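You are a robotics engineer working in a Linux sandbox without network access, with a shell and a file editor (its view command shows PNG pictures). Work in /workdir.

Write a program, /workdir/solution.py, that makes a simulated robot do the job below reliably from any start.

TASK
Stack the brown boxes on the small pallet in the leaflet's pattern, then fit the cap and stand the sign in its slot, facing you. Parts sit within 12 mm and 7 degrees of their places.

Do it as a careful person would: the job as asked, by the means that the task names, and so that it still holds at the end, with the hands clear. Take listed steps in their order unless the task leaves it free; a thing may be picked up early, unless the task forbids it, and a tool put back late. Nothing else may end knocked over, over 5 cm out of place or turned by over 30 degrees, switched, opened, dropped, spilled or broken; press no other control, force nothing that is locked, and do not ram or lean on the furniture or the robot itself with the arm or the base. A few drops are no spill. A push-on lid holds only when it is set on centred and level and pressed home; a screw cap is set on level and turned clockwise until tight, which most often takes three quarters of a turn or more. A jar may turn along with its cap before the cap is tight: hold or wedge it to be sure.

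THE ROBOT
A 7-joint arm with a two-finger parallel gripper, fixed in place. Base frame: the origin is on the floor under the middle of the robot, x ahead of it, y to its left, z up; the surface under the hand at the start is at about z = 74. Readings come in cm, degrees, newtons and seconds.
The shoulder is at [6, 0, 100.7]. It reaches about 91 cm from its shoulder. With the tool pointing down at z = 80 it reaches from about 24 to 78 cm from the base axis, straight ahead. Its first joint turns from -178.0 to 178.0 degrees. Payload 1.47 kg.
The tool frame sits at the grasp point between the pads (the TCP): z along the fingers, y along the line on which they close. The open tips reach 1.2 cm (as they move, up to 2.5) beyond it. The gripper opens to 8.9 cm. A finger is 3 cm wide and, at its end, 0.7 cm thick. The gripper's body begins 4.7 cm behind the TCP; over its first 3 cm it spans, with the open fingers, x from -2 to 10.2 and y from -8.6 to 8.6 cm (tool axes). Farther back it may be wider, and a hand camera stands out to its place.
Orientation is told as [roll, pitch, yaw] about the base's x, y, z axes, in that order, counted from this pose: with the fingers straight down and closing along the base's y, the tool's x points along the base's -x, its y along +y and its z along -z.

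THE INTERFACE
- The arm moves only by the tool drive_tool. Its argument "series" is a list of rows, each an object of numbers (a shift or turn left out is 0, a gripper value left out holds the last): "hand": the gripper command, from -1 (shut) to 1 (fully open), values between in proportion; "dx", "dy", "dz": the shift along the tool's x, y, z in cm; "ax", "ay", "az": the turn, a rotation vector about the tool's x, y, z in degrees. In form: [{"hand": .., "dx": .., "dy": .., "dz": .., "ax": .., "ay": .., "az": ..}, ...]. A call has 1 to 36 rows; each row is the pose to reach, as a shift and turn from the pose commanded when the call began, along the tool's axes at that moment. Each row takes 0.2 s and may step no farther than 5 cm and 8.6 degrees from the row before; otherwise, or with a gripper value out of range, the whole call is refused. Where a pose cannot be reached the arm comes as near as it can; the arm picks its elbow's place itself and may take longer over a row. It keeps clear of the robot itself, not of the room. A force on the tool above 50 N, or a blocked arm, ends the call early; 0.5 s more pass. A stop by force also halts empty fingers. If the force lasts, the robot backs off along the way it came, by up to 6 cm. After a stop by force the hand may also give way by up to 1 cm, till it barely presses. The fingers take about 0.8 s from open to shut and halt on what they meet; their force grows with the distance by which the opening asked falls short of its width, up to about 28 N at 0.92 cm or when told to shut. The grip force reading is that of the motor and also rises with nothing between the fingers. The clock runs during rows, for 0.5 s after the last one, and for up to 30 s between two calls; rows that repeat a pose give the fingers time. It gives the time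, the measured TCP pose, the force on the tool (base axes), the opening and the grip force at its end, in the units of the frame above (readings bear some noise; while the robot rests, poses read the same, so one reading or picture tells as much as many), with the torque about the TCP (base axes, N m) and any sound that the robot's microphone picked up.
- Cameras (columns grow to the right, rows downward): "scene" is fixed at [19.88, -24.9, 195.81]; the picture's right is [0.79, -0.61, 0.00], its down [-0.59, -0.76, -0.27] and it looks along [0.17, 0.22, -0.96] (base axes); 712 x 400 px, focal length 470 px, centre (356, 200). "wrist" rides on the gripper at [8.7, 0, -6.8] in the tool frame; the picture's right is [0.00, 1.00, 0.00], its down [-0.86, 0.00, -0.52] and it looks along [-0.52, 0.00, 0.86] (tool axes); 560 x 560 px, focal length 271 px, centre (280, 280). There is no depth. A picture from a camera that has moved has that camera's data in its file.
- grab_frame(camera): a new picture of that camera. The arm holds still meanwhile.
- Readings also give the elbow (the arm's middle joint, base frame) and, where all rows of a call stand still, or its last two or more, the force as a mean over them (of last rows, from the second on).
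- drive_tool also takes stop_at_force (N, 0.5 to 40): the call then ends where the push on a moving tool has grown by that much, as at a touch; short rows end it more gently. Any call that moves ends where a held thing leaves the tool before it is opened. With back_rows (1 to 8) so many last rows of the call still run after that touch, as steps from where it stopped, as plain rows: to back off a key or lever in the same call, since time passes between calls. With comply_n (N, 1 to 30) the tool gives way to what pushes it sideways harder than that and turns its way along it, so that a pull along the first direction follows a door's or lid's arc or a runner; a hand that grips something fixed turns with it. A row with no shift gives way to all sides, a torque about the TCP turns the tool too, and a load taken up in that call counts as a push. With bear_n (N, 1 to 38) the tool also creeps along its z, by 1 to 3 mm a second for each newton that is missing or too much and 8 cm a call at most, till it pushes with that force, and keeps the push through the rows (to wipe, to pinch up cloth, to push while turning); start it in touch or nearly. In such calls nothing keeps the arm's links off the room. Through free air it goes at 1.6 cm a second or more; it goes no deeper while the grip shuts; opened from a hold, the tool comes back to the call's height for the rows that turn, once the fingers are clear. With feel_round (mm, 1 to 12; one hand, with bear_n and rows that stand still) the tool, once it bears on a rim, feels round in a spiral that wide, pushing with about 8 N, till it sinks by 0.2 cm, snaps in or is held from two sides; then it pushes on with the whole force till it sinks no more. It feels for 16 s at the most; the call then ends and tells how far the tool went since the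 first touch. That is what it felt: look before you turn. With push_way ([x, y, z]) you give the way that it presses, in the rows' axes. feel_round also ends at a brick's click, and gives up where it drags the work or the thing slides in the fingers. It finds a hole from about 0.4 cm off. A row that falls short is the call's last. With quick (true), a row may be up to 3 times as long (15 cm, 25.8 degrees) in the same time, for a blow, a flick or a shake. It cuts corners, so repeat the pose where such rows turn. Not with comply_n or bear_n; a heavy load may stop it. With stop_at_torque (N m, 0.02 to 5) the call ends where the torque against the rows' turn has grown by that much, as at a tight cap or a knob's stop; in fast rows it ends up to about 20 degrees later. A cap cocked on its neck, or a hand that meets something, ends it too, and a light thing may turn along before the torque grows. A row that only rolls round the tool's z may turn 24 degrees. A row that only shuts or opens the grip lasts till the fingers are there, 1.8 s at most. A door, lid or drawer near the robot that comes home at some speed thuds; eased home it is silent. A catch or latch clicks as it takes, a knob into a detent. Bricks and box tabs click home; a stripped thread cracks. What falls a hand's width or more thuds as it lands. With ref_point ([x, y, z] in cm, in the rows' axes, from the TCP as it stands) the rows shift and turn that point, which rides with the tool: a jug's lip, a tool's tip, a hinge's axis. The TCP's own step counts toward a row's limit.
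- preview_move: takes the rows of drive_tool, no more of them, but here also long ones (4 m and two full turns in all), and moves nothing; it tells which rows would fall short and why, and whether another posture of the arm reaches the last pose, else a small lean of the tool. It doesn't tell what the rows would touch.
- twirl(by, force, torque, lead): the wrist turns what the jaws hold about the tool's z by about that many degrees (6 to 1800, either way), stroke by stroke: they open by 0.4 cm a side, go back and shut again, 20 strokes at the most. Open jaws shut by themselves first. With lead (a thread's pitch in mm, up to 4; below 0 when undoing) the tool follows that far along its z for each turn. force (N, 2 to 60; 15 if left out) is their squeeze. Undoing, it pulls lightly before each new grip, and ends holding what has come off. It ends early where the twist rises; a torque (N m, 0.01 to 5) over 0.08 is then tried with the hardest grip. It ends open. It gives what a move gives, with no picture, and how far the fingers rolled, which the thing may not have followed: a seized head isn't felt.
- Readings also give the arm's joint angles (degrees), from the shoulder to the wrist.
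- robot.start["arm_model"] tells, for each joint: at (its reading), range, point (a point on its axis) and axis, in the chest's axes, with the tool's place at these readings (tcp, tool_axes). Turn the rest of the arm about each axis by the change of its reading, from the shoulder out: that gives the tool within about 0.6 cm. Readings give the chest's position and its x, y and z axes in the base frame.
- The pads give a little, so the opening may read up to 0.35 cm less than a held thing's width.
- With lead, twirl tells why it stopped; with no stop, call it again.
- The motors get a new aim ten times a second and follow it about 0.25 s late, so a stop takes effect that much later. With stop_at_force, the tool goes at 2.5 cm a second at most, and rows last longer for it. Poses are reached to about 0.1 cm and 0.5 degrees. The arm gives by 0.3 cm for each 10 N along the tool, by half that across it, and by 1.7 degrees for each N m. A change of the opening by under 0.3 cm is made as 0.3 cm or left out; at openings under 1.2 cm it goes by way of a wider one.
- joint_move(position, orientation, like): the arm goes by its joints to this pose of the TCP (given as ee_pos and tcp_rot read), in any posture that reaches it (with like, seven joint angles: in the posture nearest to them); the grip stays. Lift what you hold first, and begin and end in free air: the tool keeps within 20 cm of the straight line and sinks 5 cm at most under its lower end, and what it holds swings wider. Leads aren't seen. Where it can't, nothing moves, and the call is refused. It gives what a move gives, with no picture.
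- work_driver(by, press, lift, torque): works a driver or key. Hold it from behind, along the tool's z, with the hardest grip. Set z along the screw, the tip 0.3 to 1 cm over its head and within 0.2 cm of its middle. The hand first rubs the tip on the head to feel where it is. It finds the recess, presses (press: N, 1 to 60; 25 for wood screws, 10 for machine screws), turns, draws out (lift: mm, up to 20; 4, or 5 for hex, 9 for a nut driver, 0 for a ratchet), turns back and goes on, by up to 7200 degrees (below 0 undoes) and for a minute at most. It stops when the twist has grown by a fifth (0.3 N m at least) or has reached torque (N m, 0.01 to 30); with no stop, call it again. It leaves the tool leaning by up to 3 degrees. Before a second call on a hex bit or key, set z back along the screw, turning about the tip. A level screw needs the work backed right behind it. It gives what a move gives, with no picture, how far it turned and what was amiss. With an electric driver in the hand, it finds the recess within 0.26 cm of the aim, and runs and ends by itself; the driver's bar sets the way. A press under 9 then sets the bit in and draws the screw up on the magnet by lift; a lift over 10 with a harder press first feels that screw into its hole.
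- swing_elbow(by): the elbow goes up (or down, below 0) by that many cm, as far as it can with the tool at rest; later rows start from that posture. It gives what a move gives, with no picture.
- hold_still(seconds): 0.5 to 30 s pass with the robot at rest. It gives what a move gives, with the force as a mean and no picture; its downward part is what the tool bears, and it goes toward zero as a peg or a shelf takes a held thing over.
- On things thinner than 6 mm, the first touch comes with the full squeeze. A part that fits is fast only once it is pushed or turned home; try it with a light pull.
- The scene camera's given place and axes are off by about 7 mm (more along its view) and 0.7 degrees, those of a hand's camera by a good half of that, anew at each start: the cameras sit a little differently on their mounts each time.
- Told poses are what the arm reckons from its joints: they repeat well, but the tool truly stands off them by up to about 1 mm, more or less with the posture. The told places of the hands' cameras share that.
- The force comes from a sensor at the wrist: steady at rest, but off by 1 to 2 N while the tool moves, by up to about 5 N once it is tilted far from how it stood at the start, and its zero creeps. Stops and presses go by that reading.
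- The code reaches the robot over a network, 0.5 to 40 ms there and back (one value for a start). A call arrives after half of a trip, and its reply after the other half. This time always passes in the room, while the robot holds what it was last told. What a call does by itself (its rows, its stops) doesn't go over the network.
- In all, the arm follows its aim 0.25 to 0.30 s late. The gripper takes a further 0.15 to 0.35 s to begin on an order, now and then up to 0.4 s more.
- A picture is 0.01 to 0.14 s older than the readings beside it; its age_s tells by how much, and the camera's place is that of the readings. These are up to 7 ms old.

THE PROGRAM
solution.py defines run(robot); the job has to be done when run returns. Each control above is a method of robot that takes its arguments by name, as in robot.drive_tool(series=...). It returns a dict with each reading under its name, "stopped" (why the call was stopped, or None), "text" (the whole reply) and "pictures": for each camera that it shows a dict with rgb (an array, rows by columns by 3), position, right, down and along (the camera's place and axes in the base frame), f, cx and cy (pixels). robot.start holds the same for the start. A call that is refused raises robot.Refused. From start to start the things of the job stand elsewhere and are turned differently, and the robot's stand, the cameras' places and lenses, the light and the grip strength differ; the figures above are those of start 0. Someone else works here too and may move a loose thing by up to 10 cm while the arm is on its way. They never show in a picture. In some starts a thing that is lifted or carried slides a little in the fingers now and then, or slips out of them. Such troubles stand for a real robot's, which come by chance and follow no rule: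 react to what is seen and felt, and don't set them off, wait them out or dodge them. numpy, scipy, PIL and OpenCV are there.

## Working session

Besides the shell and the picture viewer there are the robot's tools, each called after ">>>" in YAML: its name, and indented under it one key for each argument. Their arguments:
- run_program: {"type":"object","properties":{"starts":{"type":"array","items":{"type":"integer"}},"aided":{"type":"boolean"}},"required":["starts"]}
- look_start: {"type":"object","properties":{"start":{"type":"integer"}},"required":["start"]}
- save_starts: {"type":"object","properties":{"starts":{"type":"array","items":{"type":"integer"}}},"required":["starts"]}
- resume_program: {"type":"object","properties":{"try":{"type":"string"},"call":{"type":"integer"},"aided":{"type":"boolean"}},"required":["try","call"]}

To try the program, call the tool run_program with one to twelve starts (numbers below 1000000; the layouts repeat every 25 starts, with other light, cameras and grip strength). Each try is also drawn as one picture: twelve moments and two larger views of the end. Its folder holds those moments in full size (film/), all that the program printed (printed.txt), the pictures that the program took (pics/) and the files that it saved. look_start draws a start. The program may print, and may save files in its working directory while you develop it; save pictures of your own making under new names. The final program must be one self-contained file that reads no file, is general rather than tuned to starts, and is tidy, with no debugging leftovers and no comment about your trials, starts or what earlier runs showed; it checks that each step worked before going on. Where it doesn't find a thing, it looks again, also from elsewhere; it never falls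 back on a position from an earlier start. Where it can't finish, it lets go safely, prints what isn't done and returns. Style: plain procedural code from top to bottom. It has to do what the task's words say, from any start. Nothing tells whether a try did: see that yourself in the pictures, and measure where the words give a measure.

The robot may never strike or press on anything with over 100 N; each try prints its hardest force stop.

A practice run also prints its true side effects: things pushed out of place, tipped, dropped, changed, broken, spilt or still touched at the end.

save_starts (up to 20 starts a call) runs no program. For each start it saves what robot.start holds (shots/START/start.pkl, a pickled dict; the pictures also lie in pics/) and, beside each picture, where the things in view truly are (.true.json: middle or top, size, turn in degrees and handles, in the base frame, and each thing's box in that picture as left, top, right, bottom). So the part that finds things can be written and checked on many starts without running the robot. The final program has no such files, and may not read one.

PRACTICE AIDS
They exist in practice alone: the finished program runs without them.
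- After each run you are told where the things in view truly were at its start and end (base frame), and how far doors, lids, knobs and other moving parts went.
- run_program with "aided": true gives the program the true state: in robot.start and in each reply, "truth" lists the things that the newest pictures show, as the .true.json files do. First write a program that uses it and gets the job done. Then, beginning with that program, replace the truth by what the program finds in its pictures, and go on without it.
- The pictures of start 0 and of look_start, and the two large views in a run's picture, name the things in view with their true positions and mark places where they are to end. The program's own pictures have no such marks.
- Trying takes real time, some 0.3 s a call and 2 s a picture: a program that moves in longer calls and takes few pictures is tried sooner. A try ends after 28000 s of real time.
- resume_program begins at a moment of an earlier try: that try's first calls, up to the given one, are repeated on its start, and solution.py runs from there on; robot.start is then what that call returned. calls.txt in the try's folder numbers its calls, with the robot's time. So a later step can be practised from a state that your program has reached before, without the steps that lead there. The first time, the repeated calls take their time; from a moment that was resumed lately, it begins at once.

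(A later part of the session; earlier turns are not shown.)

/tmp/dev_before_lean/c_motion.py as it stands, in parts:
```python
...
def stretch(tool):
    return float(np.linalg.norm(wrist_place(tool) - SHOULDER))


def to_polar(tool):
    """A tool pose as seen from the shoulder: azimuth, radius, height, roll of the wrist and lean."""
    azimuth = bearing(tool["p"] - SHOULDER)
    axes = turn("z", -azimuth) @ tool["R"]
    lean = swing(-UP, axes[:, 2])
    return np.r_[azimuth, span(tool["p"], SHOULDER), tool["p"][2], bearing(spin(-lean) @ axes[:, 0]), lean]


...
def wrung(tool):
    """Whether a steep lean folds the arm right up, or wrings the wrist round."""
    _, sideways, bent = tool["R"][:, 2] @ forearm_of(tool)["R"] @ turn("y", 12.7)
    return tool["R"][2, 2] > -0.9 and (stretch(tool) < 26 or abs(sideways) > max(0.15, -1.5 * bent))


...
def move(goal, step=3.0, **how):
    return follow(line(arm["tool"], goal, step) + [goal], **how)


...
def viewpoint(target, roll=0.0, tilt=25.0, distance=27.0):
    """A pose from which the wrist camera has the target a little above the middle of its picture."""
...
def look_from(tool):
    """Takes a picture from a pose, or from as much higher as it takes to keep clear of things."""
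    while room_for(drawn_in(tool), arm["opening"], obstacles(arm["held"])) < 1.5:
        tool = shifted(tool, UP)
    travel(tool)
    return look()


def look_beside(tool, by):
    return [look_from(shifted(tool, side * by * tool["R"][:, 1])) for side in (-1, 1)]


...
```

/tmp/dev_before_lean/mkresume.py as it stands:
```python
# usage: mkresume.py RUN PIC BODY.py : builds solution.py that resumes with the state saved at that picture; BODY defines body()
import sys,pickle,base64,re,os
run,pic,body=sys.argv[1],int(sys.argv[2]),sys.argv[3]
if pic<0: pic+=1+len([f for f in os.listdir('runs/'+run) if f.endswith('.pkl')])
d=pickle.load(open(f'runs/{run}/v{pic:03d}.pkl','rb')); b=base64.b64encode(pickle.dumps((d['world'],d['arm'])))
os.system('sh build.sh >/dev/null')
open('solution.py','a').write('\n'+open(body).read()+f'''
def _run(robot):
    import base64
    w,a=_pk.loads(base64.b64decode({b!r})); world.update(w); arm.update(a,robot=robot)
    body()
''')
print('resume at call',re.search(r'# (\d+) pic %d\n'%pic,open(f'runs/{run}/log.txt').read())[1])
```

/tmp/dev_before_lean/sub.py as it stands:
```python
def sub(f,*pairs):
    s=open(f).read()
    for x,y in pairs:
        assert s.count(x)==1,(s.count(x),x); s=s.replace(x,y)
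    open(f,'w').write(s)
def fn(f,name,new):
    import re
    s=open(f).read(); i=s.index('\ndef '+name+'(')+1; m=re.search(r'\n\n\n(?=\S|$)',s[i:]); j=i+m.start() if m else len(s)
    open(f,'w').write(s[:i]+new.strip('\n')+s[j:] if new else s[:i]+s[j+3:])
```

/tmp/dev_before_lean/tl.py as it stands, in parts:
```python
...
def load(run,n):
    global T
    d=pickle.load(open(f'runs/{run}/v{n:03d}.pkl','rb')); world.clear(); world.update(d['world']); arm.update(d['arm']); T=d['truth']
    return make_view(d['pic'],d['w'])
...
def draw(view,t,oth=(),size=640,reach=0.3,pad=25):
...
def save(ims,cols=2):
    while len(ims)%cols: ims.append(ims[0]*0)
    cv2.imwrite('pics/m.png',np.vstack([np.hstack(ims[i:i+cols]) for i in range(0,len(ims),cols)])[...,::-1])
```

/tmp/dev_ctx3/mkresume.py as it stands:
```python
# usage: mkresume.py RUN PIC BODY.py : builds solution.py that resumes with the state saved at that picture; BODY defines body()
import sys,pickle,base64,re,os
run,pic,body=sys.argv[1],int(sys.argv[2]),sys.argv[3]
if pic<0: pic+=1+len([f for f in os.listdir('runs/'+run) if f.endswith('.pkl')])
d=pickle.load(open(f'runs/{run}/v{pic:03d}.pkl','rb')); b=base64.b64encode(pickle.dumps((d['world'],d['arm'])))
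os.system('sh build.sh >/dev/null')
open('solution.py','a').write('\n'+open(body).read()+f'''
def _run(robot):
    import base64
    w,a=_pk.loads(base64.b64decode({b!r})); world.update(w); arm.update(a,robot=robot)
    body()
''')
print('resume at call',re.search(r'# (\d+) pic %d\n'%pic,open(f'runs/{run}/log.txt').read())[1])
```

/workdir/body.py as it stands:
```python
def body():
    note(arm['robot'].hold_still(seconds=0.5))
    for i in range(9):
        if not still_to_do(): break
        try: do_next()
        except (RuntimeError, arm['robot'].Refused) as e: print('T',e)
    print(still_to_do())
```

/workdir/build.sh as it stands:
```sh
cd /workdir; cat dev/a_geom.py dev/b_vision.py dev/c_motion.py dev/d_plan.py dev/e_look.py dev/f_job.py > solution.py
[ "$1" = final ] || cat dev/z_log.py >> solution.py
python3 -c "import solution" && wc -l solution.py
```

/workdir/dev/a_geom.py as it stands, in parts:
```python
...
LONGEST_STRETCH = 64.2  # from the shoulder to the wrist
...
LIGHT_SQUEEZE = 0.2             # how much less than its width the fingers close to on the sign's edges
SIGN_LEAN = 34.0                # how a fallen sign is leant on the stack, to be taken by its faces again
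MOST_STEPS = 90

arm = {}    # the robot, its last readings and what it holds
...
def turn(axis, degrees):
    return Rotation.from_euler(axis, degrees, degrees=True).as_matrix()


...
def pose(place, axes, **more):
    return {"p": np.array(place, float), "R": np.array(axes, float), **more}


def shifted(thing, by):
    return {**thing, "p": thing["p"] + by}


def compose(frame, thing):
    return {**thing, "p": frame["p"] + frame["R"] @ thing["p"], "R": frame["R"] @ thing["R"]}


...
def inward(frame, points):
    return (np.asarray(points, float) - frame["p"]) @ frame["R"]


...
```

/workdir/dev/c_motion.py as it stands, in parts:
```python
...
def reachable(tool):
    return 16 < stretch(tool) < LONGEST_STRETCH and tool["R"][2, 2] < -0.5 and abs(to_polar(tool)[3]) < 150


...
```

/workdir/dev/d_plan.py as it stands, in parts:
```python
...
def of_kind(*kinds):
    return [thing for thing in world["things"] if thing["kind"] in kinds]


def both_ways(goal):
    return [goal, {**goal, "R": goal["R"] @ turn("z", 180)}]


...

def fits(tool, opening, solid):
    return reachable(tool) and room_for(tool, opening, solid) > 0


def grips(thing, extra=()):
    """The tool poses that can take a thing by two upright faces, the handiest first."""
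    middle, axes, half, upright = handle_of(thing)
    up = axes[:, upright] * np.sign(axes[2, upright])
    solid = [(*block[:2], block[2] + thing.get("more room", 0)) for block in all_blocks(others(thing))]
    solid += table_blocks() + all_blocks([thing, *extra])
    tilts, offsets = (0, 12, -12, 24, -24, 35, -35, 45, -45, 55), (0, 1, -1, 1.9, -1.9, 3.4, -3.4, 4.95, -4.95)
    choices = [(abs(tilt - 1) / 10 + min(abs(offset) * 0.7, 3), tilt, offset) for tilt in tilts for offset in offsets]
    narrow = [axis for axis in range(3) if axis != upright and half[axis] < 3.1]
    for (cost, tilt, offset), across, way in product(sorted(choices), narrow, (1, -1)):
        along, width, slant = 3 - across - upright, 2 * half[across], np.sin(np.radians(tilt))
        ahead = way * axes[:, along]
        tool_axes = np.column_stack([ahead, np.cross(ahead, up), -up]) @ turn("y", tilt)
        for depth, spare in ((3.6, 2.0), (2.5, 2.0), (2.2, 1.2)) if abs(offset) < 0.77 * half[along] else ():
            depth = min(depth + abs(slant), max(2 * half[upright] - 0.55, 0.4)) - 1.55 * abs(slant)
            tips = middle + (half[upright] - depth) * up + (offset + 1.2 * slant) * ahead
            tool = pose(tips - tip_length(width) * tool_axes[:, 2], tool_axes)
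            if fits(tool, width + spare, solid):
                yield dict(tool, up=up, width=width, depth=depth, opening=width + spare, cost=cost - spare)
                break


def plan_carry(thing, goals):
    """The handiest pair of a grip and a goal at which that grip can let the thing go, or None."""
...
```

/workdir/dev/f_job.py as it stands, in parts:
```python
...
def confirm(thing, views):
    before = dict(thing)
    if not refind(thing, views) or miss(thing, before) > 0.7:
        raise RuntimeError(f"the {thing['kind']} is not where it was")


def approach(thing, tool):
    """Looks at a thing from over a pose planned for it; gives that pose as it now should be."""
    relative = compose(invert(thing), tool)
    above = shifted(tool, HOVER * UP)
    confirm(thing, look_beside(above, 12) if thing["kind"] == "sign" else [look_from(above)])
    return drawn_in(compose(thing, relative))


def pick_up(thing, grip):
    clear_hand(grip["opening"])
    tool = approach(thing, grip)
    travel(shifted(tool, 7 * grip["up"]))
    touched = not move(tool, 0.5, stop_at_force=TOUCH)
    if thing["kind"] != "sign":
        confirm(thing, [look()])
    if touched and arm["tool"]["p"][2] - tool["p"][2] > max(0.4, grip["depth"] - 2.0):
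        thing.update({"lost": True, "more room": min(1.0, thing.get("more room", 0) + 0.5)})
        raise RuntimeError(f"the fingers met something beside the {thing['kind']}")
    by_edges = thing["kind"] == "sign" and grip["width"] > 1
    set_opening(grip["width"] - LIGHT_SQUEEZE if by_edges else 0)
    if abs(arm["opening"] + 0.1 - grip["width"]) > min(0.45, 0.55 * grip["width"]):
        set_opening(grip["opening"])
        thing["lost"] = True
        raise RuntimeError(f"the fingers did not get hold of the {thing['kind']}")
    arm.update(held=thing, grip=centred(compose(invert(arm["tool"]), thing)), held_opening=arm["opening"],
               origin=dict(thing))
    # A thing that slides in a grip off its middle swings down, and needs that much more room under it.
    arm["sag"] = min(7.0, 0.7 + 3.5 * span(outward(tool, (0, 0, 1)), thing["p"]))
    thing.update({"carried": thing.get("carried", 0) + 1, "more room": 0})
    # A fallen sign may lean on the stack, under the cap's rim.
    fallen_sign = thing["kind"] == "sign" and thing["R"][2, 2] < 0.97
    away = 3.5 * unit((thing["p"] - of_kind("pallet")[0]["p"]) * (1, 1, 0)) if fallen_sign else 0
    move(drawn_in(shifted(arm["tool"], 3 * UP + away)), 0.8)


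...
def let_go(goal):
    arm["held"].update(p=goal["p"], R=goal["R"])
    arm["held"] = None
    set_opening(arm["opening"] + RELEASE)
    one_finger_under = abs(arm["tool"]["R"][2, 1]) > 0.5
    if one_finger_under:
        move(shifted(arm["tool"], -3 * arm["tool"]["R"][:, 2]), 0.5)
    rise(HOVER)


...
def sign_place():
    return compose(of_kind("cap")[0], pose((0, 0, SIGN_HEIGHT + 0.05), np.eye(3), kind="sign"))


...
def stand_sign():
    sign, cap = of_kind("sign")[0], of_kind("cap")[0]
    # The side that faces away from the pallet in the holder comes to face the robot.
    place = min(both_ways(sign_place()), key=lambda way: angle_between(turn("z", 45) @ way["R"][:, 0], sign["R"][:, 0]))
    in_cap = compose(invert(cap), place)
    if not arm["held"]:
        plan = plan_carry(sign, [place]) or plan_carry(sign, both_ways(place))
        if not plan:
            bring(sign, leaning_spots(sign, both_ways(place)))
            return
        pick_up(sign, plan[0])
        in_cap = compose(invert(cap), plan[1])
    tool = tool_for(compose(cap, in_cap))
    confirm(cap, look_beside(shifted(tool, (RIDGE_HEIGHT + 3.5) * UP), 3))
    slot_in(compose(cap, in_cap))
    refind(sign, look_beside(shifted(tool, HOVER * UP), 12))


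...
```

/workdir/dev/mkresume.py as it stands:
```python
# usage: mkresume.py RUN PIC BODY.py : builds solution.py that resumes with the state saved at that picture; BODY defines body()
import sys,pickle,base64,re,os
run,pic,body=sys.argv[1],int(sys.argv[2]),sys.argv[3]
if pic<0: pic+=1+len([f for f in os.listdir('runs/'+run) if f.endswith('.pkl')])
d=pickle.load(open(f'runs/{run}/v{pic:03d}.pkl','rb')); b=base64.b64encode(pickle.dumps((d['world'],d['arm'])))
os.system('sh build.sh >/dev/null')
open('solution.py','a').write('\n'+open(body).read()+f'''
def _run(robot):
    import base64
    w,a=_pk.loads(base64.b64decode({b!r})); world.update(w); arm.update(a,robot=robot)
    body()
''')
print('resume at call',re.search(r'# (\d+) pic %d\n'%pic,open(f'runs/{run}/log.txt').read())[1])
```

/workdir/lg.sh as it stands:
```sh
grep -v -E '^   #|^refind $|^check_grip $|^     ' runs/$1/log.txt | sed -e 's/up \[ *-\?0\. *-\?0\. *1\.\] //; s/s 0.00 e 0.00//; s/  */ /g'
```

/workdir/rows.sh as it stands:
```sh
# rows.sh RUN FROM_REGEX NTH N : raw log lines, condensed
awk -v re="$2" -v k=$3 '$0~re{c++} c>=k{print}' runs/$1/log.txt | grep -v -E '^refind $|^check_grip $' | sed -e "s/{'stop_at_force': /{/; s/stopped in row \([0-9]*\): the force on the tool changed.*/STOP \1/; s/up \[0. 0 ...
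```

```bash
cd /workdir && sh rows.sh 024_start13 '^set_down' 1 26; sh lg.sh 024_start13 | cut -c1-170 | tail -30
```

```text
set_down sign14 [48.66 13.52 80.9 ] -179.9 up [ 0. -0.56 0.83] s 0.96 e 0.98
 # 23 36 [55.99, 10.43, 104.57] [-24.5, -27.4, -69.2] F [0.7, 0.5, -0.3] w 5.99 [ 16 30 12 66 -30 112 -81] el 124 
 # 24 20 [43.86, 19.0, 91.01] [-56.8, 6.6, -10.3] F [0.2, 0.7, -0.1] w 5.99 [ 24 35 25 89 -36 113 -118] el 122 
 # 25 pic 7
check_grip -> [-0.18 0. 0.14] [-0. 0.01 -0. ] ERR [ 0.03 -0.08 -0.05] -0 tilt 34
 # 26 4 [43.79, 19.21, 84.06] [-56.4, 6.7, -9.8] F [0.5, 0.4, -0.3] w 5.99 [ 25 42 24 92 -37 106 -114] el 120 
 # 27 9 {4.0} [43.75, 19.16, 80.25] [-56.5, 7.2, -9.8] F [0.7, 0.5, 0.1] w 5.99 [ 25 46 23 91 -38 102 -112] el 118 
 # 28 2 {6} [43.78, 17.17, 80.11] [-56.8, 6.7, -10.4] F [0.4, 0.5, -0.2] w 5.99 [ 23 44 23 95 -39 101 -112] el 118 
 # 29 12 {4.0} [43.8, 17.1, 79.45] [-56.9, 6.7, -10.4] F [0.5, 0.4, -0.2] w 5.99 [ 23 44 22 95 -39 100 -112] el 118 STOP 7
 # 30 1 [43.8, 17.1, 79.45] [-56.9, 6.7, -10.4] F [0.5, 0.5, 0.0] w 7.2 [ 23 44 22 95 -39 100 -112] el 118 
 # 31 7 [44.46, 19.55, 81.17] [-56.8, 6.7, -10.4] F [0.8, 0.4, -0.3] w 7.16 [ 26 46 23 89 -38 104 -113] el 117 
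 # 32 4 [44.39, 19.56, 91.13] [-56.7, 6.7, -10.2] F [0.5, 0.5, -0.1] w 7.16 [ 25 37 24 87 -36 113 -119] el 121 
 # 33 pic 8
refind -> False sign14 [48.66 13.52 80.9 ] -179.9 up [ 0. -0.56 0.83] s 0.99 e 0.98 moved [0. 0. 0.] miss 0.00 ERR [-0.34 -1.38 1.6 ] 0 tilt 65
search sign14 [48.66 13.52 80.9 ] -179.9 up [ 0. -0.56 0.83] s 0.99 e 0.98
 # 34 1 [44.39, 19.54, 91.14] [-56.7, 6.7, -10.2] F [0.4, 0.7, 0.0] w 8.87 [ 25 37 24 87 -36 114 -119] el 121 
 # 35 35 [49.24, 11.08, 103.74] [7.4, -12.2, -175.0] F [0.3, 0.7, -0.1] w 8.87 [15 5 2 98 -5 91 12] el 129 
 # 36 17 [50.91, 6.67, 103.71] [-0.3, -12.1, 107.6] F [0.4, 0.7, -0.2] w 8.87 [ 8 -3 -5 109 12 77 72] el 130 
 # 37 pic 9
 # 38 21 [43.63, 11.88, 104.21] [0.1, 14.8, -162.5] F [0.8, 0.6, 0.0] w 8.87 [ 20 -28 -2 136 -1 58 1] el 129 
 # 39 pic 10
 # 40 10 [44.01, 11.97, 99.52] [-0.1, 39.9, -162.2] F [0.4, 0.6, -0.2] w 8.87 [ 19 -39 -2 164 -2 15 1] el 127 
 # 41 pic 11
 # 42 25 [46.57, 20.3, 103.75] [-0.1, -11.9, -72.4] F [0.7, 0.5, -0.2] w 8.87 [ 37 -3 -5 108 -12 78 -72] el 130 
 # 43 pic 12
search -> sign14 [48.94 13.53 77.71] 179.8 up [-0.01 -0.91 0.42] s 0.88 e 0.92 ERR [-0.03 0.06 0.08] -0 tilt 65
untwist 
search sign14 [ 62.26 -13.88 103.76] -45.5 up [-0.09 -0.05 0.99] s 0.86 e 0.90
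search -> sign14 [ 66.46 -13.18 74.19] -32.1 up [ 0. -1. 0.01] s 0.96 e 0.98 ERR [-0.02 0.15 -0.05] -0 tilt 90
pick_up sign14 [ 66.46 -13.18 74.19] -32.1 up [ 0. -1. 0.01] s 0.96 e 0.98 grip [ 4.77 -2.16 -3. ] [-15.99 -2.79 -11.9 0. ] open 8.0
refind -> True sign14 [ 66.5 -13.18 74.19] -32.3 up [ 0. -1. 0.01] s 0.99 e 0.98 moved [ 0.03 -0. 0. ] miss 0.04 ERR [ 0.01 0.15 -0.05] -0 tilt 90
set_down sign14 [48.66 13.52 80.9 ] -179.9 up [ 0. -0.56 0.83] s 0.96 e 0.98
check_grip -> [-0.18 0. 0.14] [-0. 0.01 -0. ] ERR [ 0.03 -0.08 -0.05] -0 tilt 34
refind -> False sign14 [48.66 13.52 80.9 ] -179.9 up [ 0. -0.56 0.83] s 0.99 e 0.98 moved [0. 0. 0.] miss 0.00 ERR [-0.34 -1.38 1.6 ] 0 tilt 65
search sign14 [48.66 13.52 80.9 ] -179.9 up [ 0. -0.56 0.83] s 0.99 e 0.98
search -> sign14 [48.94 13.53 77.71] 179.8 up [-0.01 -0.91 0.42] s 0.88 e 0.92 ERR [-0.03 0.06 0.08] -0 tilt 65
pick_up sign14 [48.94 13.53 77.71] 179.8 up [-0.01 -0.91 0.42] s 0.88 e 0.92 grip [ 5.13 -2.16 -3. ] [-22.09 -27.63 -1.59 0. ] open 8.0
refind -> True sign14 [48.94 13.58 77.71] -179.5 up [-0.01 -0.91 0.42] s 1.00 e 0.99 moved [0. 0.04 0. ] miss 0.14 ERR [-0.08 0.1 0.08] 1 tilt 65
set_down sign14 [48.66 13.52 80.9 ] -179.9 up [ 0. -0.56 0.83] s 0.88 e 0.92
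check_grip -> [0.02 0. 0.04] [-0. 0.05 0. ] ERR [-0.12 0. -0.02] 1 tilt 33
refind -> False sign14 [48.66 13.52 80.9 ] -179.9 up [ 0. -0.56 0.83] s 1.00 e 0.99 moved [0. 0. 0.] miss 0.00 ERR [-0.04 -1.28 1.5 ] 0 tilt 65
search sign14 [48.66 13.52 80.9 ] -179.9 up [ 0. -0.56 0.83] s 1.00 e 0.99
search -> sign14 [48.57 13.47 77.79] 179.7 up [-0.01 -0.9 0.43] s 0.92 e 0.93 ERR [-0.09 0.06 0.01] -0 tilt 65
pick_up sign14 [48.57 13.47 77.79] 179.7 up [-0.01 -0.9 0.43] s 0.92 e 0.93 grip [ 4.95 -1.88 -3. ] [-24.78 -23.68 10.01 0. ] open 8.0
refind -> True sign14 [48.55 13.55 77.79] -179.5 up [-0.01 -0.9 0.43] s 1.00 e 1.00 moved [-0.02 0.08 0. ] miss 0.19 ERR [-0.16 0.14 0.01] 1 tilt 65
set_down sign14 [48.66 13.52 80.9 ] -179.9 up [ 0. -0.56 0.83] s 0.92 e 0.93
check_grip -> [0.05 0. 0.1 ] [-0. 0.09 0. ] ERR [-0.13 -0.03 -0.01] 1 tilt 34
refind -> False sign14 [48.66 13.52 80.9 ] -179.9 up [ 0. -0.56 0.83] s 1.00 e 1.00 moved [0. 0. 0.] miss 0.00 ERR [-0.24 -1.28 1.5 ] 0 tilt 64
search sign14 [48.66 13.52 80.9 ] -179.9 up [ 0. -0.56 0.83] s 1.00 e 1.00
search -> sign14 [48.83 13.51 77.88] -180.0 up [-0.01 -0.89 0.46] s 0.91 e 0.92 ERR [-0.05 0.05 -0. ] 0 tilt 64
pick_up sign14 [48.83 13.51 77.88] -180.0 up [-0.01 -0.89 0.46] s 0.91 e 0.92 grip [ 4.95 -1.88 -3. ] [-24.37 -25.06 10.66 0. ] open 8.0
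refind -> True sign14 [48.77 13.61 77.88] -179.5 up [-0.01 -0.89 0.46] s 0.96 e 0.92 moved [-0.05 0.1 0. ] miss 0.18 ERR [-0.14 0.15 -0. ] 0 tilt 64
set_down sign14 [48.66 13.52 80.9 ] -179.9 up [ 0. -0.56 0.83] s 0.91 e 0.92
check_grip -> [0.24 0. 0. ] [ 0. 0.03 -0. ] ERR [ 0.05 -0.07 -0.13] -0 tilt 38
refind -> False sign14 [48.66 13.52 80.9 ] -179.9 up [ 0. -0.56 0.83] s 0.96 e 0.92 moved [0. 0. 0.] miss 0.00 ERR [-0.04 -1.58 1.6 ] 0 tilt 65
```

View /workdir/runs/024_start13/film.png

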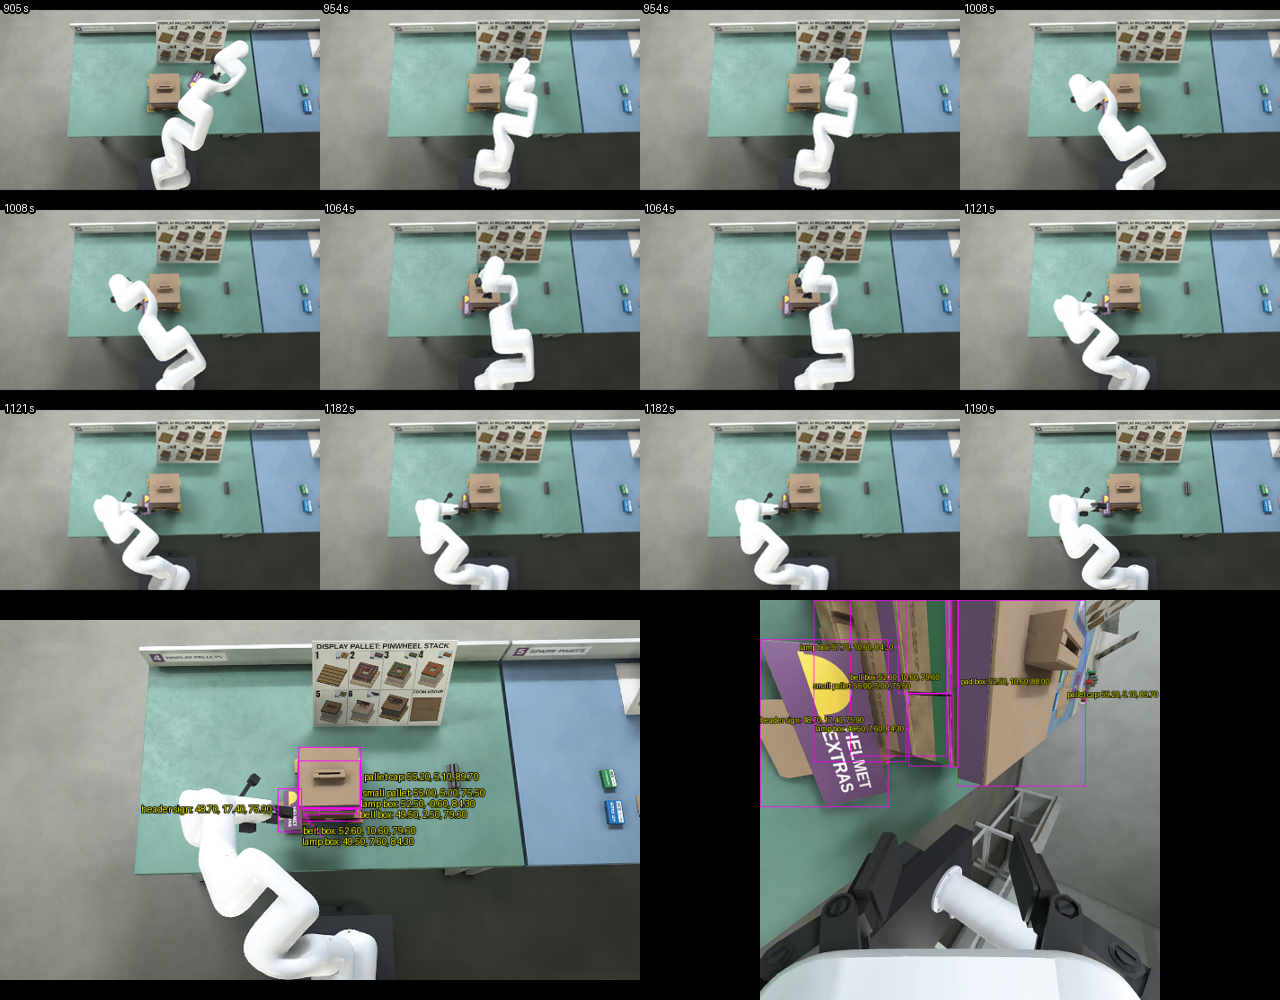

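```bash
cd /workdir && rm -rf /tmp/dev_lean && cp -r dev /tmp/dev_lean && python3 - <<'E'
import sys; sys.path.insert(0,'dev')
from sub import *
sub('dev/f_job.py',
('''    one_finger_under = abs(arm["tool"]["R"][2, 1]) > 0.5
    if one_finger_under:
        move(shifted(arm["tool"], -3 * arm["tool"]["R"][:, 2]), 0.5)
''',''),
('''    confirm(thing, look_beside(above, 12) if thing["kind"] == "sign" else [look_from(above)])
''','''    if fallen_sign(thing):
        confirm(thing, [look_from(viewpoint(thing["p"], roll, 10, 20)) for roll in (-70, 70)])
    else:
        confirm(thing, look_beside(above, 12) if thing["kind"] == "sign" else [look_from(above)])
'''),
('''    fallen_sign = thing["kind"] == "sign" and thing["R"][2, 2] < 0.97
''',''),
('if fallen_sign else 0','if fallen_sign(thing) else 0'),
('leaning_spots','regrip_spots'))
fn('dev/d_plan.py','leaning_spots','''
def regrip_spots(sign, goals):
    """Where a fallen sign can lie out over a corner of the cap, to be taken by its faces from there to a goal."""
    lying = {**sign, **pose((0, 13.8, 0.2), turn("x", -90))}
    spots = [compose(of_kind("cap")[0], compose(pose((0, 0, 0), turn("z", yaw)), way))
             for yaw in range(45, 360, 90) for way in both_ways(lying)]
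    return [spot for spot in spots if plan_carry(spot, goals)]
''')
sub('dev/d_plan.py',
('''def fits(tool''','''def fallen_sign(thing):
    return thing["kind"] == "sign" and thing["R"][2, 2] < 0.9


def fits(tool'''),
('''    up = axes[:, upright] * np.sign(axes[2, upright])
''',''),
('''    narrow = [axis for axis in range(3) if axis != upright and half[axis] < 3.1]
    for (cost, tilt, offset), across, way in product(sorted(choices), narrow, (1, -1)):
''','''    sides = [(axes[:, upright] * np.sign(axes[2, upright]), upright, across)
             for across in range(3) if across != upright and half[across] < 3.1]
    if fallen_sign(thing):
        sides.append((axes[:, 2], 2, 1))
    for (cost, tilt, offset), (up, upright, across), way in product(sorted(choices), sides, (1, -1)):
'''),
('''            if fits(tool, width + spare, solid):''','''            if depth > -0.3 and fits(tool, width + spare, solid):'''),
('by two upright faces, the handiest','by two opposite sides, the handiest'))
sub('dev/a_geom.py',
('''SIGN_LEAN = 34.0                # how a fallen sign is leant on the stack, to be taken by its faces again
''',''),
('''    return 16 < stretch(tool) < LONGEST_STRETCH and tool["R"][2, 2] < -0.5 and abs(to_polar(tool)[3]) < 150''',
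'''    down_or_on_its_side = tool["R"][2, 2] < -0.5 or abs(tool["R"][2, 1]) > 0.98
    return down_or_on_its_side and 16 < stretch(tool) < LONGEST_STRETCH and abs(to_polar(tool)[3]) < 150'''))
E
cat > t.py <<'E'
exec(open('dev/tl.py').read())
load('024_start13',6)
sign=of_kind('sign')[0]; print(sign['p'],sign.get('lost'))
t=time.time()
spots=regrip_spots(sign,both_ways(sign_place())); print(len(spots),time.time()-t)
for s in spots:
    g,goal=plan_carry(s,both_ways(sign_place()))
    print(s['p'],inward(s,g['p']),to_polar(g),g['R'][:,2],stretch(g),wrung(g),g['depth'], bool(plan_carry(sign,[s])))
E
python3 t.py; python3 -c "
import pickle;d=pickle.load(open('/workdir/shots/0/start.pkl','rb'));print([j['range'] for j in d['arm_model']['joints']] if 'joints' in d['arm_model'] else d['arm_model'])"
```

```text
[ 66.46 -13.18  74.19] False
0 1.0471177101135254
{'at': [38.45, -1.69, 0.49, 107.97, 0.0, 73.75, -141.09], 'range': [[-175.0, 175.0], [-116.0, 118.0], [-175.0, 175.0], [-3.0, 181.0], [-175.0, 175.0], [-95.0, 178.0], [-175.0, 175.0]], 'point': [[6.0, 0.0, 0.0], [6.0, 0.0, 0.0], [5.32, -0.54, 29.29], [9.4, 2.76, 29.44], [36.66, 24.79, 27.28], [36.66, 24.79, 27.28], [42.57, 29.56, 17.58]], 'axis': [[0.0, 0.0, 1.0], [-0.6218, 0.7832, 0.0], [-0.0232, -0.0184, 0.9996], [-0.6285, 0.7778, -0.0003], [0.7467, 0.6033, -0.2803], [-0.6285, 0.7778, -0.0003], [-0.0001, -0.0005, -1.0]], 'slides': [False, False, False, False, False, False, False], 'tcp': [42.57, 29.55, 2.6], 'tool_axes': [[-1.0, -0.0006, 0.0001], [-0.0006, 1.0, -0.0005], [-0.0001, -0.0005, -1.0]]}Traceback (most recent call last):
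  File "<stdin>", line 44, in <module>
  File "/workdir/dev/sub.py", line 4, in sub
    assert s.count(x)==1,(s.count(x),x); s=s.replace(x,y)
           ^^^^^^^^^^^^^
AssertionError: (0, '    return 16 < stretch(tool) < LONGEST_STRETCH and tool["R"][2, 2] < -0.5 and abs(to_polar(tool)[3]) < 150')
```

```bash
cd /workdir && python3 - <<'E'
import sys; sys.path.insert(0,'dev')
from sub import *
sub('dev/a_geom.py',
('''SIGN_LEAN = 34.0                # how a fallen sign is leant on the stack, to be taken by its faces again
''',''))
sub('dev/c_motion.py',
('''    return 16 < stretch(tool) < LONGEST_STRETCH and tool["R"][2, 2] < -0.5 and abs(to_polar(tool)[3]) < 150''',
'''    down_or_on_its_side = tool["R"][2, 2] < -0.5 or abs(tool["R"][2, 1]) > 0.98
    return down_or_on_its_side and 16 < stretch(tool) < LONGEST_STRETCH and abs(to_polar(tool)[3]) < 150'''))
E
python3 t.py
```

```text
[ 66.46 -13.18  74.19] False
8 1.7213664054870605
[45.37 -4.61 90.  ] [-3.4  -0.   -0.04] [ -9.48  42.38  90.   -35.51  73.27 -52.27   0.  ] [ 0.71  0.71 -0.  ] 28.524769418885295 True 2.5 True
[45.37 -4.61 90.  ] [ 3.4   0.   -0.04] [ -9.48  42.38  90.   -35.51  73.27 -52.27   0.  ] [ 0.71  0.71 -0.  ] 28.524769418885295 True 2.5 False
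[64.89 -4.6  90.  ] [2.62 0.   0.13] [-6.53 57.5  90.   16.55 86.27 25.64 -0.  ] [-0.17  0.98 -0.  ] 63.592860438930195 True 1.8845329600069247 True
[64.89 -4.6  90.  ] [-2.62 -0.    0.13] [-6.53 57.5  90.   16.55 86.27 25.64 -0.  ] [-0.17  0.98 -0.  ] 63.592860438930195 True 1.8845329600069247 False
[64.88 14.92 90.  ] [-4.29 -0.   -1.47] [ 17.14  57.35  90.   -17.12 -86.01  26.5    0.  ] [ 0. -1. -0.] 63.69375076249292 True 3.2110912703473993 True
[64.88 14.92 90.  ] [ 4.29  0.   -1.47] [ 17.14  57.35  90.   -17.12 -86.01  26.5    0.  ] [ 0. -1. -0.] 63.69375076249292 True 3.2110912703473993 False
[45.36 14.91 90.  ] [ 3.4  -0.   -0.04] [ 22.47  45.23  90.    22.55 -83.12 -34.52   0.  ] [ 0.71 -0.71 -0.  ] 36.27279320292734 True 2.5 True
[45.36 14.91 90.  ] [-3.4  -0.   -0.04] [ 22.47  45.23  90.    22.55 -83.12 -34.52   0.  ] [ 0.71 -0.71 -0.  ] 36.27279320292734 True 2.5 False
```

```bash
cd /workdir && python3 - <<'E'
import sys; sys.path.insert(0,'dev')
from sub import *
fn('dev/d_plan.py','regrip_spots','''
def regrip_spots(sign, goals):
    """Where a fallen sign can lie out over a near corner of the cap, to be taken by its faces from there to a goal."""
    cap = of_kind("cap")[0]
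    lying = {**sign, **pose((0, 13.8, 0.2), turn("x", -90))}
    spots = [compose(pose(cap["p"], cap["R"] @ turn("z", yaw)), way)
             for yaw in range(45, 360, 90) for way in both_ways(lying)]
    return [spot for spot in spots if spot["p"][0] < cap["p"][0] and plan_carry(spot, goals)]
''')
E
python3 dev/mkresume.py 021_start13 130 body.py
```

```text
resume at call 446
```

>>> resume_program:
  try: "021_start13"
  call: 446
  aided: true

```text
start 13: the program ran to its end; ended at 1039 s after 56 calls; force stops 0; side effects: none; picture: runs/025_start13/film.png
truly, at the start (base frame, cm): bell box middle [45.3, 22.6, 76.6], turned -161.0 degrees; bell box middle [67.2, 42.7, 76.6], turned 180.0 degrees; bell box middle [41.3, -19.5, 76.6], turned 9.0 degrees; bell box middle [46.7, 57.8, 76.6], turned 159.0 degrees; lamp box middle [38.2, 6.4, 76.1], turned -79.0 degrees; lamp box middle [41.9, 40.3, 76.1], turned 4.0 degrees; lamp box middle [41.1, -10.4, 76.1], turned -13.0 degrees; lamp box middle [44.6, -44.1, 76.1], turned -91.0 degrees; pad box middle [40.7, 31.1, 75.6], turned -2.0 degrees; pad box middle [70.3, 30.4, 75.6], turned 131.0 degrees; pad box middle [60.6, 54.4, 75.6], turned 67.0 degrees; pad box middle [38.9, -31.2, 75.6], turned -4.0 degrees; pallet cap middle [62.9, -20.8, 76.3], turned -82.0 degrees; header sign middle [59.0, -35.5, 78.5], turned 0.0 degrees; small pallet middle [55.0, 5.0, 75.5], turned -90.0 degrees
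truly, at the end (base frame, cm): bell box middle [52.6, 10.6, 79.6], turned -180.0 degrees; bell box middle [57.7, -0.7, 79.6], turned 180.0 degrees; bell box middle [49.5, 2.5, 79.6], turned 90.0 degrees; lamp box middle [49.5, 7.6, 84.3], turned 90.0 degrees; lamp box middle [60.7, 2.4, 84.3], turned 90.0 degrees; lamp box middle [52.5, -0.6, 84.3], turned 0.0 degrees; pallet cap middle [55.2, 5.1, 89.7], turned 90.0 degrees; header sign middle [55.2, 5.1, 94.0], turned -90.0 degrees; small pallet middle [55.0, 5.0, 75.5], turned -90.0 degrees
[]
calls 56 pics 14 cpu 9
```

```bash
cd /workdir && sh rows.sh 025_start13 '^set_down' 1 50
```

```text
set_down sign14 [45.36 14.91 90. ] -135.0 up [-0. 1. 0.] s 0.96 e 0.98
 # 23 22 [44.16, 9.36, 103.39] [0.0, -0.3, -135.2] F [0.7, 0.5, -0.2] w 5.99 [ 4 -17 9 123 2 74 -33] el 130 
 # 24 pic 7
check_grip -> [ 0.04 -0. 0.48] [ 0. -4.91 0. ] ERR [-0.07 0.09 -0.02] -0 tilt 90
 # 25 4 [43.96, 9.05, 96.42] [-0.1, 5.5, -135.0] F [0.1, 0.4, -0.2] w 5.99 [ 4 -18 7 137 6 57 -37] el 130 
 # 26 9 {4.0} [43.94, 9.13, 92.57] [0.3, 5.1, -134.9] F [0.5, 0.2, 0.1] w 5.99 [ 4 -16 8 141 6 50 -37] el 130 
 # 27 2 {6} [43.94, 9.12, 92.46] [-0.1, 4.7, -135.0] F [0.5, 0.6, 0.0] w 5.99 [ 4 -15 8 141 6 50 -37] el 130 
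 # 28 12 {4.0} [43.96, 9.11, 92.01] [0.0, 4.7, -135.0] F [0.5, 0.5, 1.3] w 5.99 [ 4 -15 8 141 6 50 -37] el 130 STOP 6
 # 29 1 [43.92, 9.1, 91.98] [0.0, 4.7, -135.0] F [0.5, 0.6, -0.3] w 7.16 [ 4 -15 8 141 6 50 -37] el 130 
 # 30 4 [43.88, 9.1, 101.96] [0.0, 4.7, -135.0] F [0.1, 0.3, -0.3] w 7.16 [ 4 -20 7 129 5 67 -36] el 130 
 # 31 pic 8
refind -> True sign14 [45.39 14.88 90. ] -135.0 up [-0. 1. 0.] s 1.00 e 1.00 moved [ 0.02 -0.04 0. ] miss 0.05 ERR [-0.11 0.07 -0.1 ] -0 tilt 90
pick_up sign14 [45.39 14.88 90. ] -135.0 up [-0. 1. 0.] s 1.00 e 1.00 grip [-3.4 -0. -0.04] [ 22.56 -83.11 -34.53 0. ] open 2.4
 # 32 1 [43.88, 9.1, 102.0] [0.0, 4.7, -135.0] F [0.2, 0.4, -0.2] w 2.39 [ 4 -20 7 129 5 67 -36] el 130 
 # 33 20 [42.3, 18.5, 102.23] [-0.2, 9.7, 130.8] F [0.3, 0.0, 0.3] w 2.45 [ -6 -19 34 125 1 68 75] el 130 
 # 34 pic 9
 # 35 27 [45.56, 10.07, 102.32] [0.1, 9.8, -89.2] F [0.1, 0.5, -0.1] w 2.45 [ 9 -15 0 124 10 70 -85] el 130 
 # 36 pic 10
refind -> True sign14 [45.39 14.85 90. ] -135.0 up [-0. 1. 0.] s 1.00 e 0.99 moved [ 0. -0.03 0. ] miss 0.03 ERR [-0.11 0.05 -0.1 ] -0 tilt 90
 # 37 31 [42.93, 22.09, 89.97] [90.1, 0.1, -134.9] F [0.9, 0.7, 0.0] w 2.45 [ 24 39 46 124 -85 121 69] el 121 
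 # 38 15 {4.0} [47.86, 17.17, 89.99] [89.7, -0.3, -135.0] F [0.8, 0.5, -0.5] w 2.39 [ 15 35 44 128 -92 114 66] el 123 
 # 39 1 [47.87, 17.18, 90.04] [89.9, -0.2, -134.9] F [0.9, 0.4, 1.6] w 0.4 [ 15 35 44 128 -92 114 66] el 123 
 # 40 7 [45.41, 19.74, 92.97] [89.7, -0.3, -134.9] F [0.7, 0.6, -0.6] w 0.4 [ 18 32 47 127 -87 116 64] el 124 
 # 41 36 [56.56, 5.28, 111.31] [-0.7, 15.2, 112.4] F [0.2, 0.5, -0.1] w 0.4 [-10 3 24 92 -16 83 83] el 130 
 # 42 10 [58.12, 1.63, 103.83] [-0.1, -0.1, 90.1] F [0.5, 0.2, -0.2] w 0.4 [-15 9 18 95 -3 76 94] el 129 
 # 43 pic 11
 # 44 9 [52.2, 1.77, 103.72] [0.0, 0.2, 89.9] F [0.1, 0.5, -0.2] w 0.4 [-15 -3 17 109 1 74 92] el 130 
 # 45 pic 12
refind -> True cap1 [55.13 5.24 89.8 ] 90.1 s 0.97 e 0.99 moved [0.01 0.08 0. ] miss 0.10 ERR [-0.07 0.14 0.02] 0 tilt 0
slot_in sign [55.13 5.24 98.05] 90.1 
 # 46 8 [54.47, 1.9, 103.79] [0.0, 0.3, 89.9] F [0.4, 0.5, -0.2] w 0.4 [-14 1 17 104 -1 75 93] el 130 
 # 47 35 {4.0} [54.57, 1.83, 100.25] [0.0, 0.1, 90.3] F [0.4, 0.5, 1.0] w 0.4 [-14 2 17 109 -1 69 92] el 130 STOP 28
 # 48 3 [54.47, 1.82, 100.83] [0.0, 0.2, 90.3] F [0.2, 0.5, -0.5] w 0.4 [-14 2 16 108 -1 70 92] el 130 
 # 49 2 {6} [55.21, 1.81, 100.83] [0.0, 0.2, 89.8] F [0.3, 0.9, -0.2] w 0.4 [-14 3 16 106 -1 70 93] el 130 
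 # 50 30 {5.0} [55.23, 1.8, 98.04] [0.0, 0.0, 90.2] F [-0.1, 0.6, 0.6] w 0.4 [-14 4 16 110 -1 66 93] el 130 STOP 28
 # 51 1 [55.23, 1.8, 98.04] [0.0, 0.0, 90.2] F [0.0, 0.5, 0.0] w 1.6 [-14 4 16 110 -1 66 93] el 130 
 # 52 4 [55.21, 1.77, 108.05] [0.0, 0.0, 90.2] F [0.4, 0.4, -0.2] w 1.6 [-13 3 16 95 -1 82 92] el 130 
 # 53 8 [67.15, 1.79, 107.99] [0.0, -0.1, 90.2] F [0.2, 0.7, -0.1] w 1.6 [-7 32 15 55 -8 94 95] el 123 
 # 54 pic 13
 # 55 11 [43.24, 1.75, 108.04] [0.0, 0.0, 90.2] F [0.1, 0.5, 0.1] w 1.6 [-13 -21 12 119 4 82 88] el 130 
 # 56 pic 14
refind -> True sign14 [55.15 5.2 98.05] 90.3 s 0.93 e 0.95 moved [ 0.02 -0.04 0. ] miss 0.05 ERR [-0.05 0.1 -0.05] 0 tilt 0
```

View /workdir/runs/025_start13/film.png

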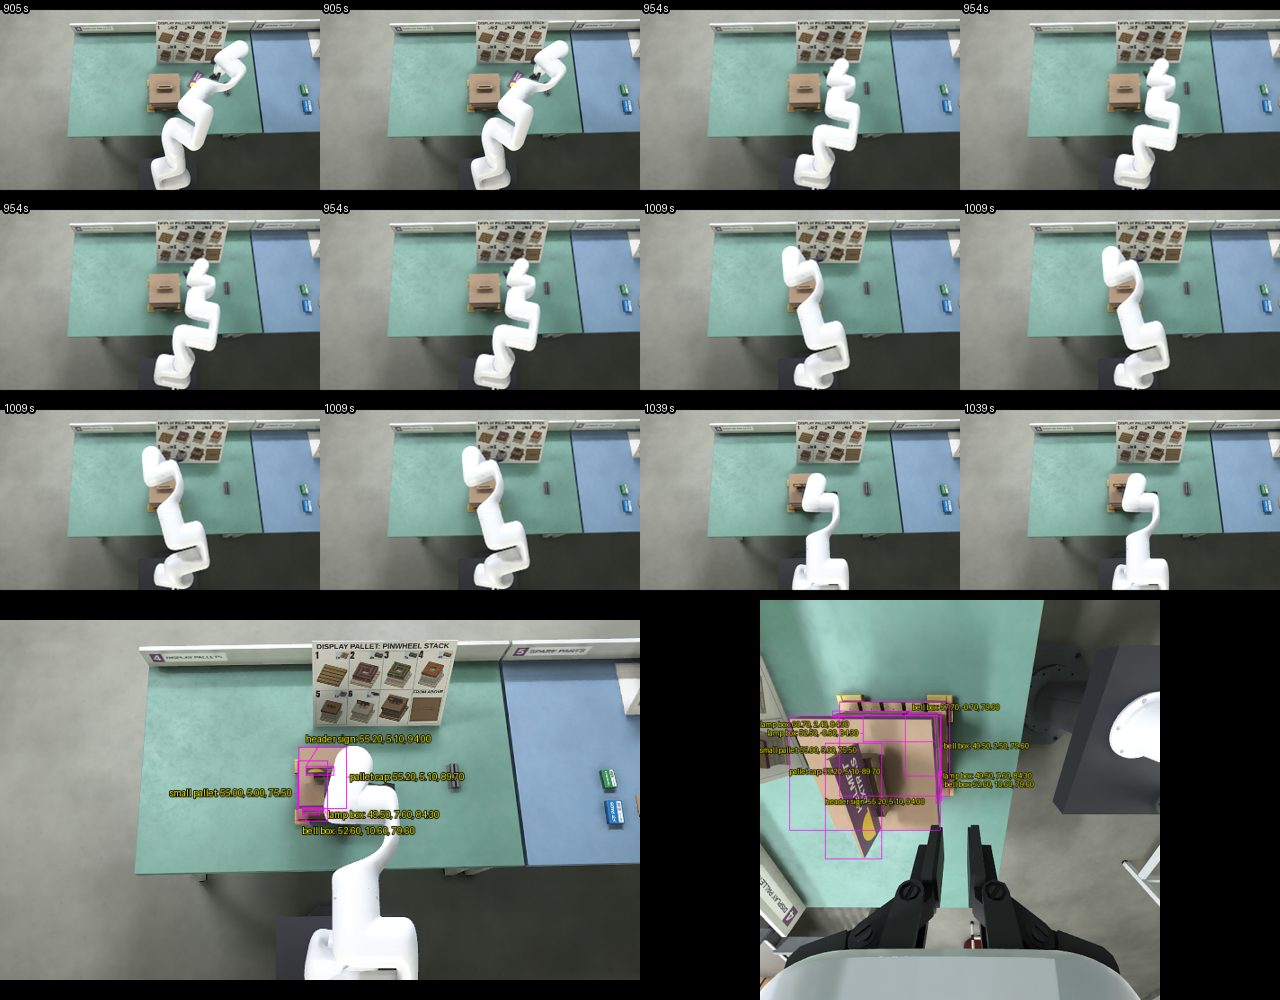

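```bash
cd /workdir && cat > t.py <<'E'
exec(open('dev/tl.py').read())
ims=[]
for n in (7,8,13,14):
    v=load('025_start13',n); ims.append(draw(v,of_kind('sign')[0],size=400,reach=0))
save(ims,4)
E
python3 t.py; python3 dev/mkresume.py 020_start5 77 body.py;  python3 dev/mkresume.py 020_start11 77 body.py
```

```text
resume at call 300
resume at call 294
```

View /workdir/pics/m.png

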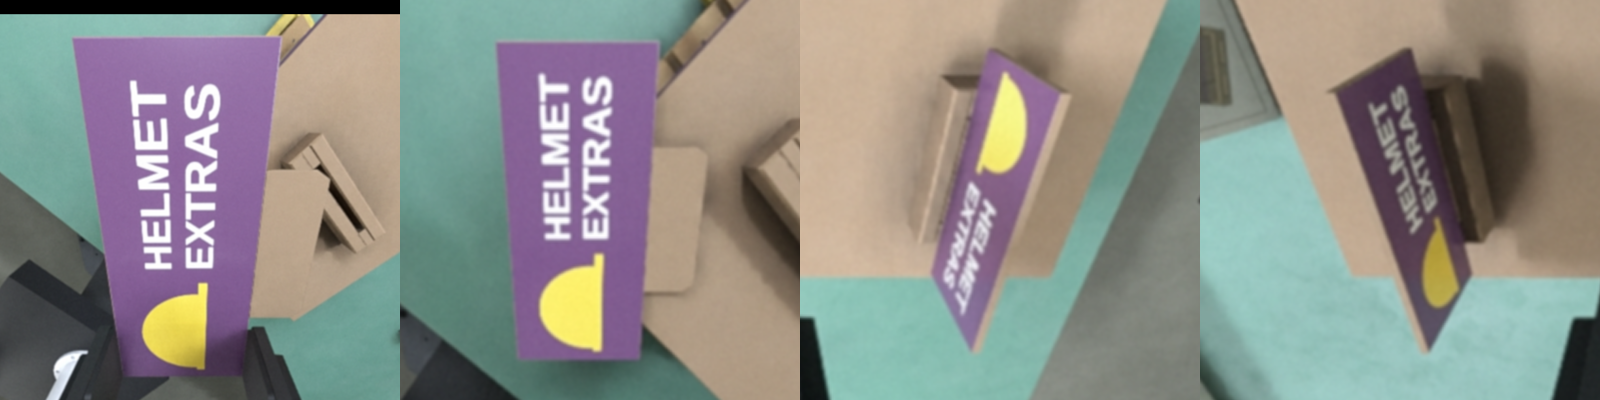

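>>> resume_program:
  try: "020_start11"
  call: 294
  aided: true

```text
start 11: the program ran to its end; ended at 811 s after 95 calls; force stops 0; side effects: none; picture: runs/026_start11/film.png
truly, at the start (base frame, cm): bell box middle [30.6, 37.1, 76.6], turned 42.0 degrees; bell box middle [-0.3, 54.7, 76.6], turned 32.0 degrees; bell box middle [57.8, -0.8, 76.6], turned 39.0 degrees; bell box middle [20.3, 49.3, 76.6], turned -125.0 degrees; lamp box middle [43.5, 57.7, 76.1], turned 101.0 degrees; lamp box middle [16.7, 35.5, 76.1], turned -32.0 degrees; lamp box middle [52.1, 4.6, 76.1], turned 54.0 degrees; lamp box middle [81.3, -10.4, 76.1], turned -17.0 degrees; pad box middle [33.6, 17.8, 75.6], turned -64.0 degrees; pad box middle [12.5, 65.5, 75.6], turned 25.0 degrees; pad box middle [28.8, 68.3, 75.6], turned 45.0 degrees; pad box middle [66.8, -9.1, 75.6], turned 41.0 degrees; pallet cap middle [69.6, 13.5, 76.3], turned 31.0 degrees; header sign middle [81.0, 2.5, 78.5], turned 45.0 degrees; small pallet middle [49.5, 28.3, 75.5], turned -45.0 degrees; leaflet middle [86.6, 34.8, 87.3], turned -52.0 degrees
truly, at the end (base frame, cm): bell box middle [47.5, 22.6, 79.6], turned -45.0 degrees; bell box middle [55.4, 26.2, 79.6], turned 45.0 degrees; bell box middle [43.7, 30.4, 79.6], turned -135.0 degrees; lamp box middle [43.7, 26.2, 84.3], turned 135.0 degrees; lamp box middle [51.8, 22.6, 84.3], turned 45.0 degrees; pallet cap middle [49.7, 28.3, 89.7], turned -45.0 degrees; header sign middle [49.7, 28.4, 94.0], turned -45.0 degrees; small pallet middle [49.5, 28.3, 75.5], turned -45.0 degrees
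[]
calls 95 pics 26 cpu 23
```

```bash
cd /workdir && python3 dev/mkresume.py 020_start5 77 body.py
```

```text
resume at call 300
```

>>> resume_program:
  try: "020_start5"
  call: 300
  aided: true

```text
start 5: the program ran to its end; ended at 600 s after 10 calls; force stops 0; side effects: none; picture: runs/027_start5/film.png
truly, at the start (base frame, cm): bell box middle [32.1, -12.1, 76.6], turned -59.0 degrees; bell box middle [55.6, 25.7, 76.6], turned 8.0 degrees; bell box middle [39.6, -33.6, 76.6], turned 12.0 degrees; bell box middle [36.6, 34.1, 76.6], turned -151.0 degrees; lamp box middle [44.2, 5.0, 76.1], turned -3.0 degrees; lamp box middle [62.0, 8.2, 76.1], turned -13.0 degrees; lamp box middle [31.5, 5.9, 76.1], turned 133.0 degrees; lamp box middle [36.8, -60.3, 76.1], turned 0.0 degrees; pad box middle [39.9, 19.7, 75.6], turned 40.0 degrees; pad box middle [52.1, 42.4, 75.6], turned 158.0 degrees; pad box middle [50.1, 33.4, 75.6], turned 5.0 degrees; pad box middle [35.1, -47.0, 75.6], turned 30.0 degrees; pallet cap middle [57.7, -39.5, 76.3], turned 86.0 degrees; header sign middle [54.0, -50.5, 78.5], turned 0.0 degrees; small pallet middle [50.0, -10.0, 75.5], turned -90.0 degrees
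truly, at the end (base frame, cm): bell box middle [44.5, -12.7, 79.6], turned -90.0 degrees; bell box middle [52.7, -15.6, 79.6], turned 0.0 degrees; bell box middle [55.7, -7.4, 79.6], turned -90.0 degrees; lamp box middle [47.5, -15.6, 84.3], turned 0.0 degrees; lamp box middle [55.7, -12.6, 84.3], turned -91.0 degrees; lamp box middle [52.8, -4.4, 84.3], turned 0.0 degrees; pallet cap middle [50.2, -10.0, 89.7], turned 90.0 degrees; header sign middle [61.2, -24.3, 74.9], turned 13.0 degrees; small pallet middle [50.0, -10.0, 75.5], turned -90.0 degrees; leaflet middle [80.0, -28.0, 87.3], turned -94.0 degrees
T there is no way to get at the sign
T there is no way to get at the sign
T there is no way to get at the sign
T there is no way to get at the sign
T there is no way to get at the sign
T there is no way to get at the sign
T there is no way to get at the sign
T there is no way to get at the sign
['standing the sign']
calls 10 pics 4 cpu 21
```

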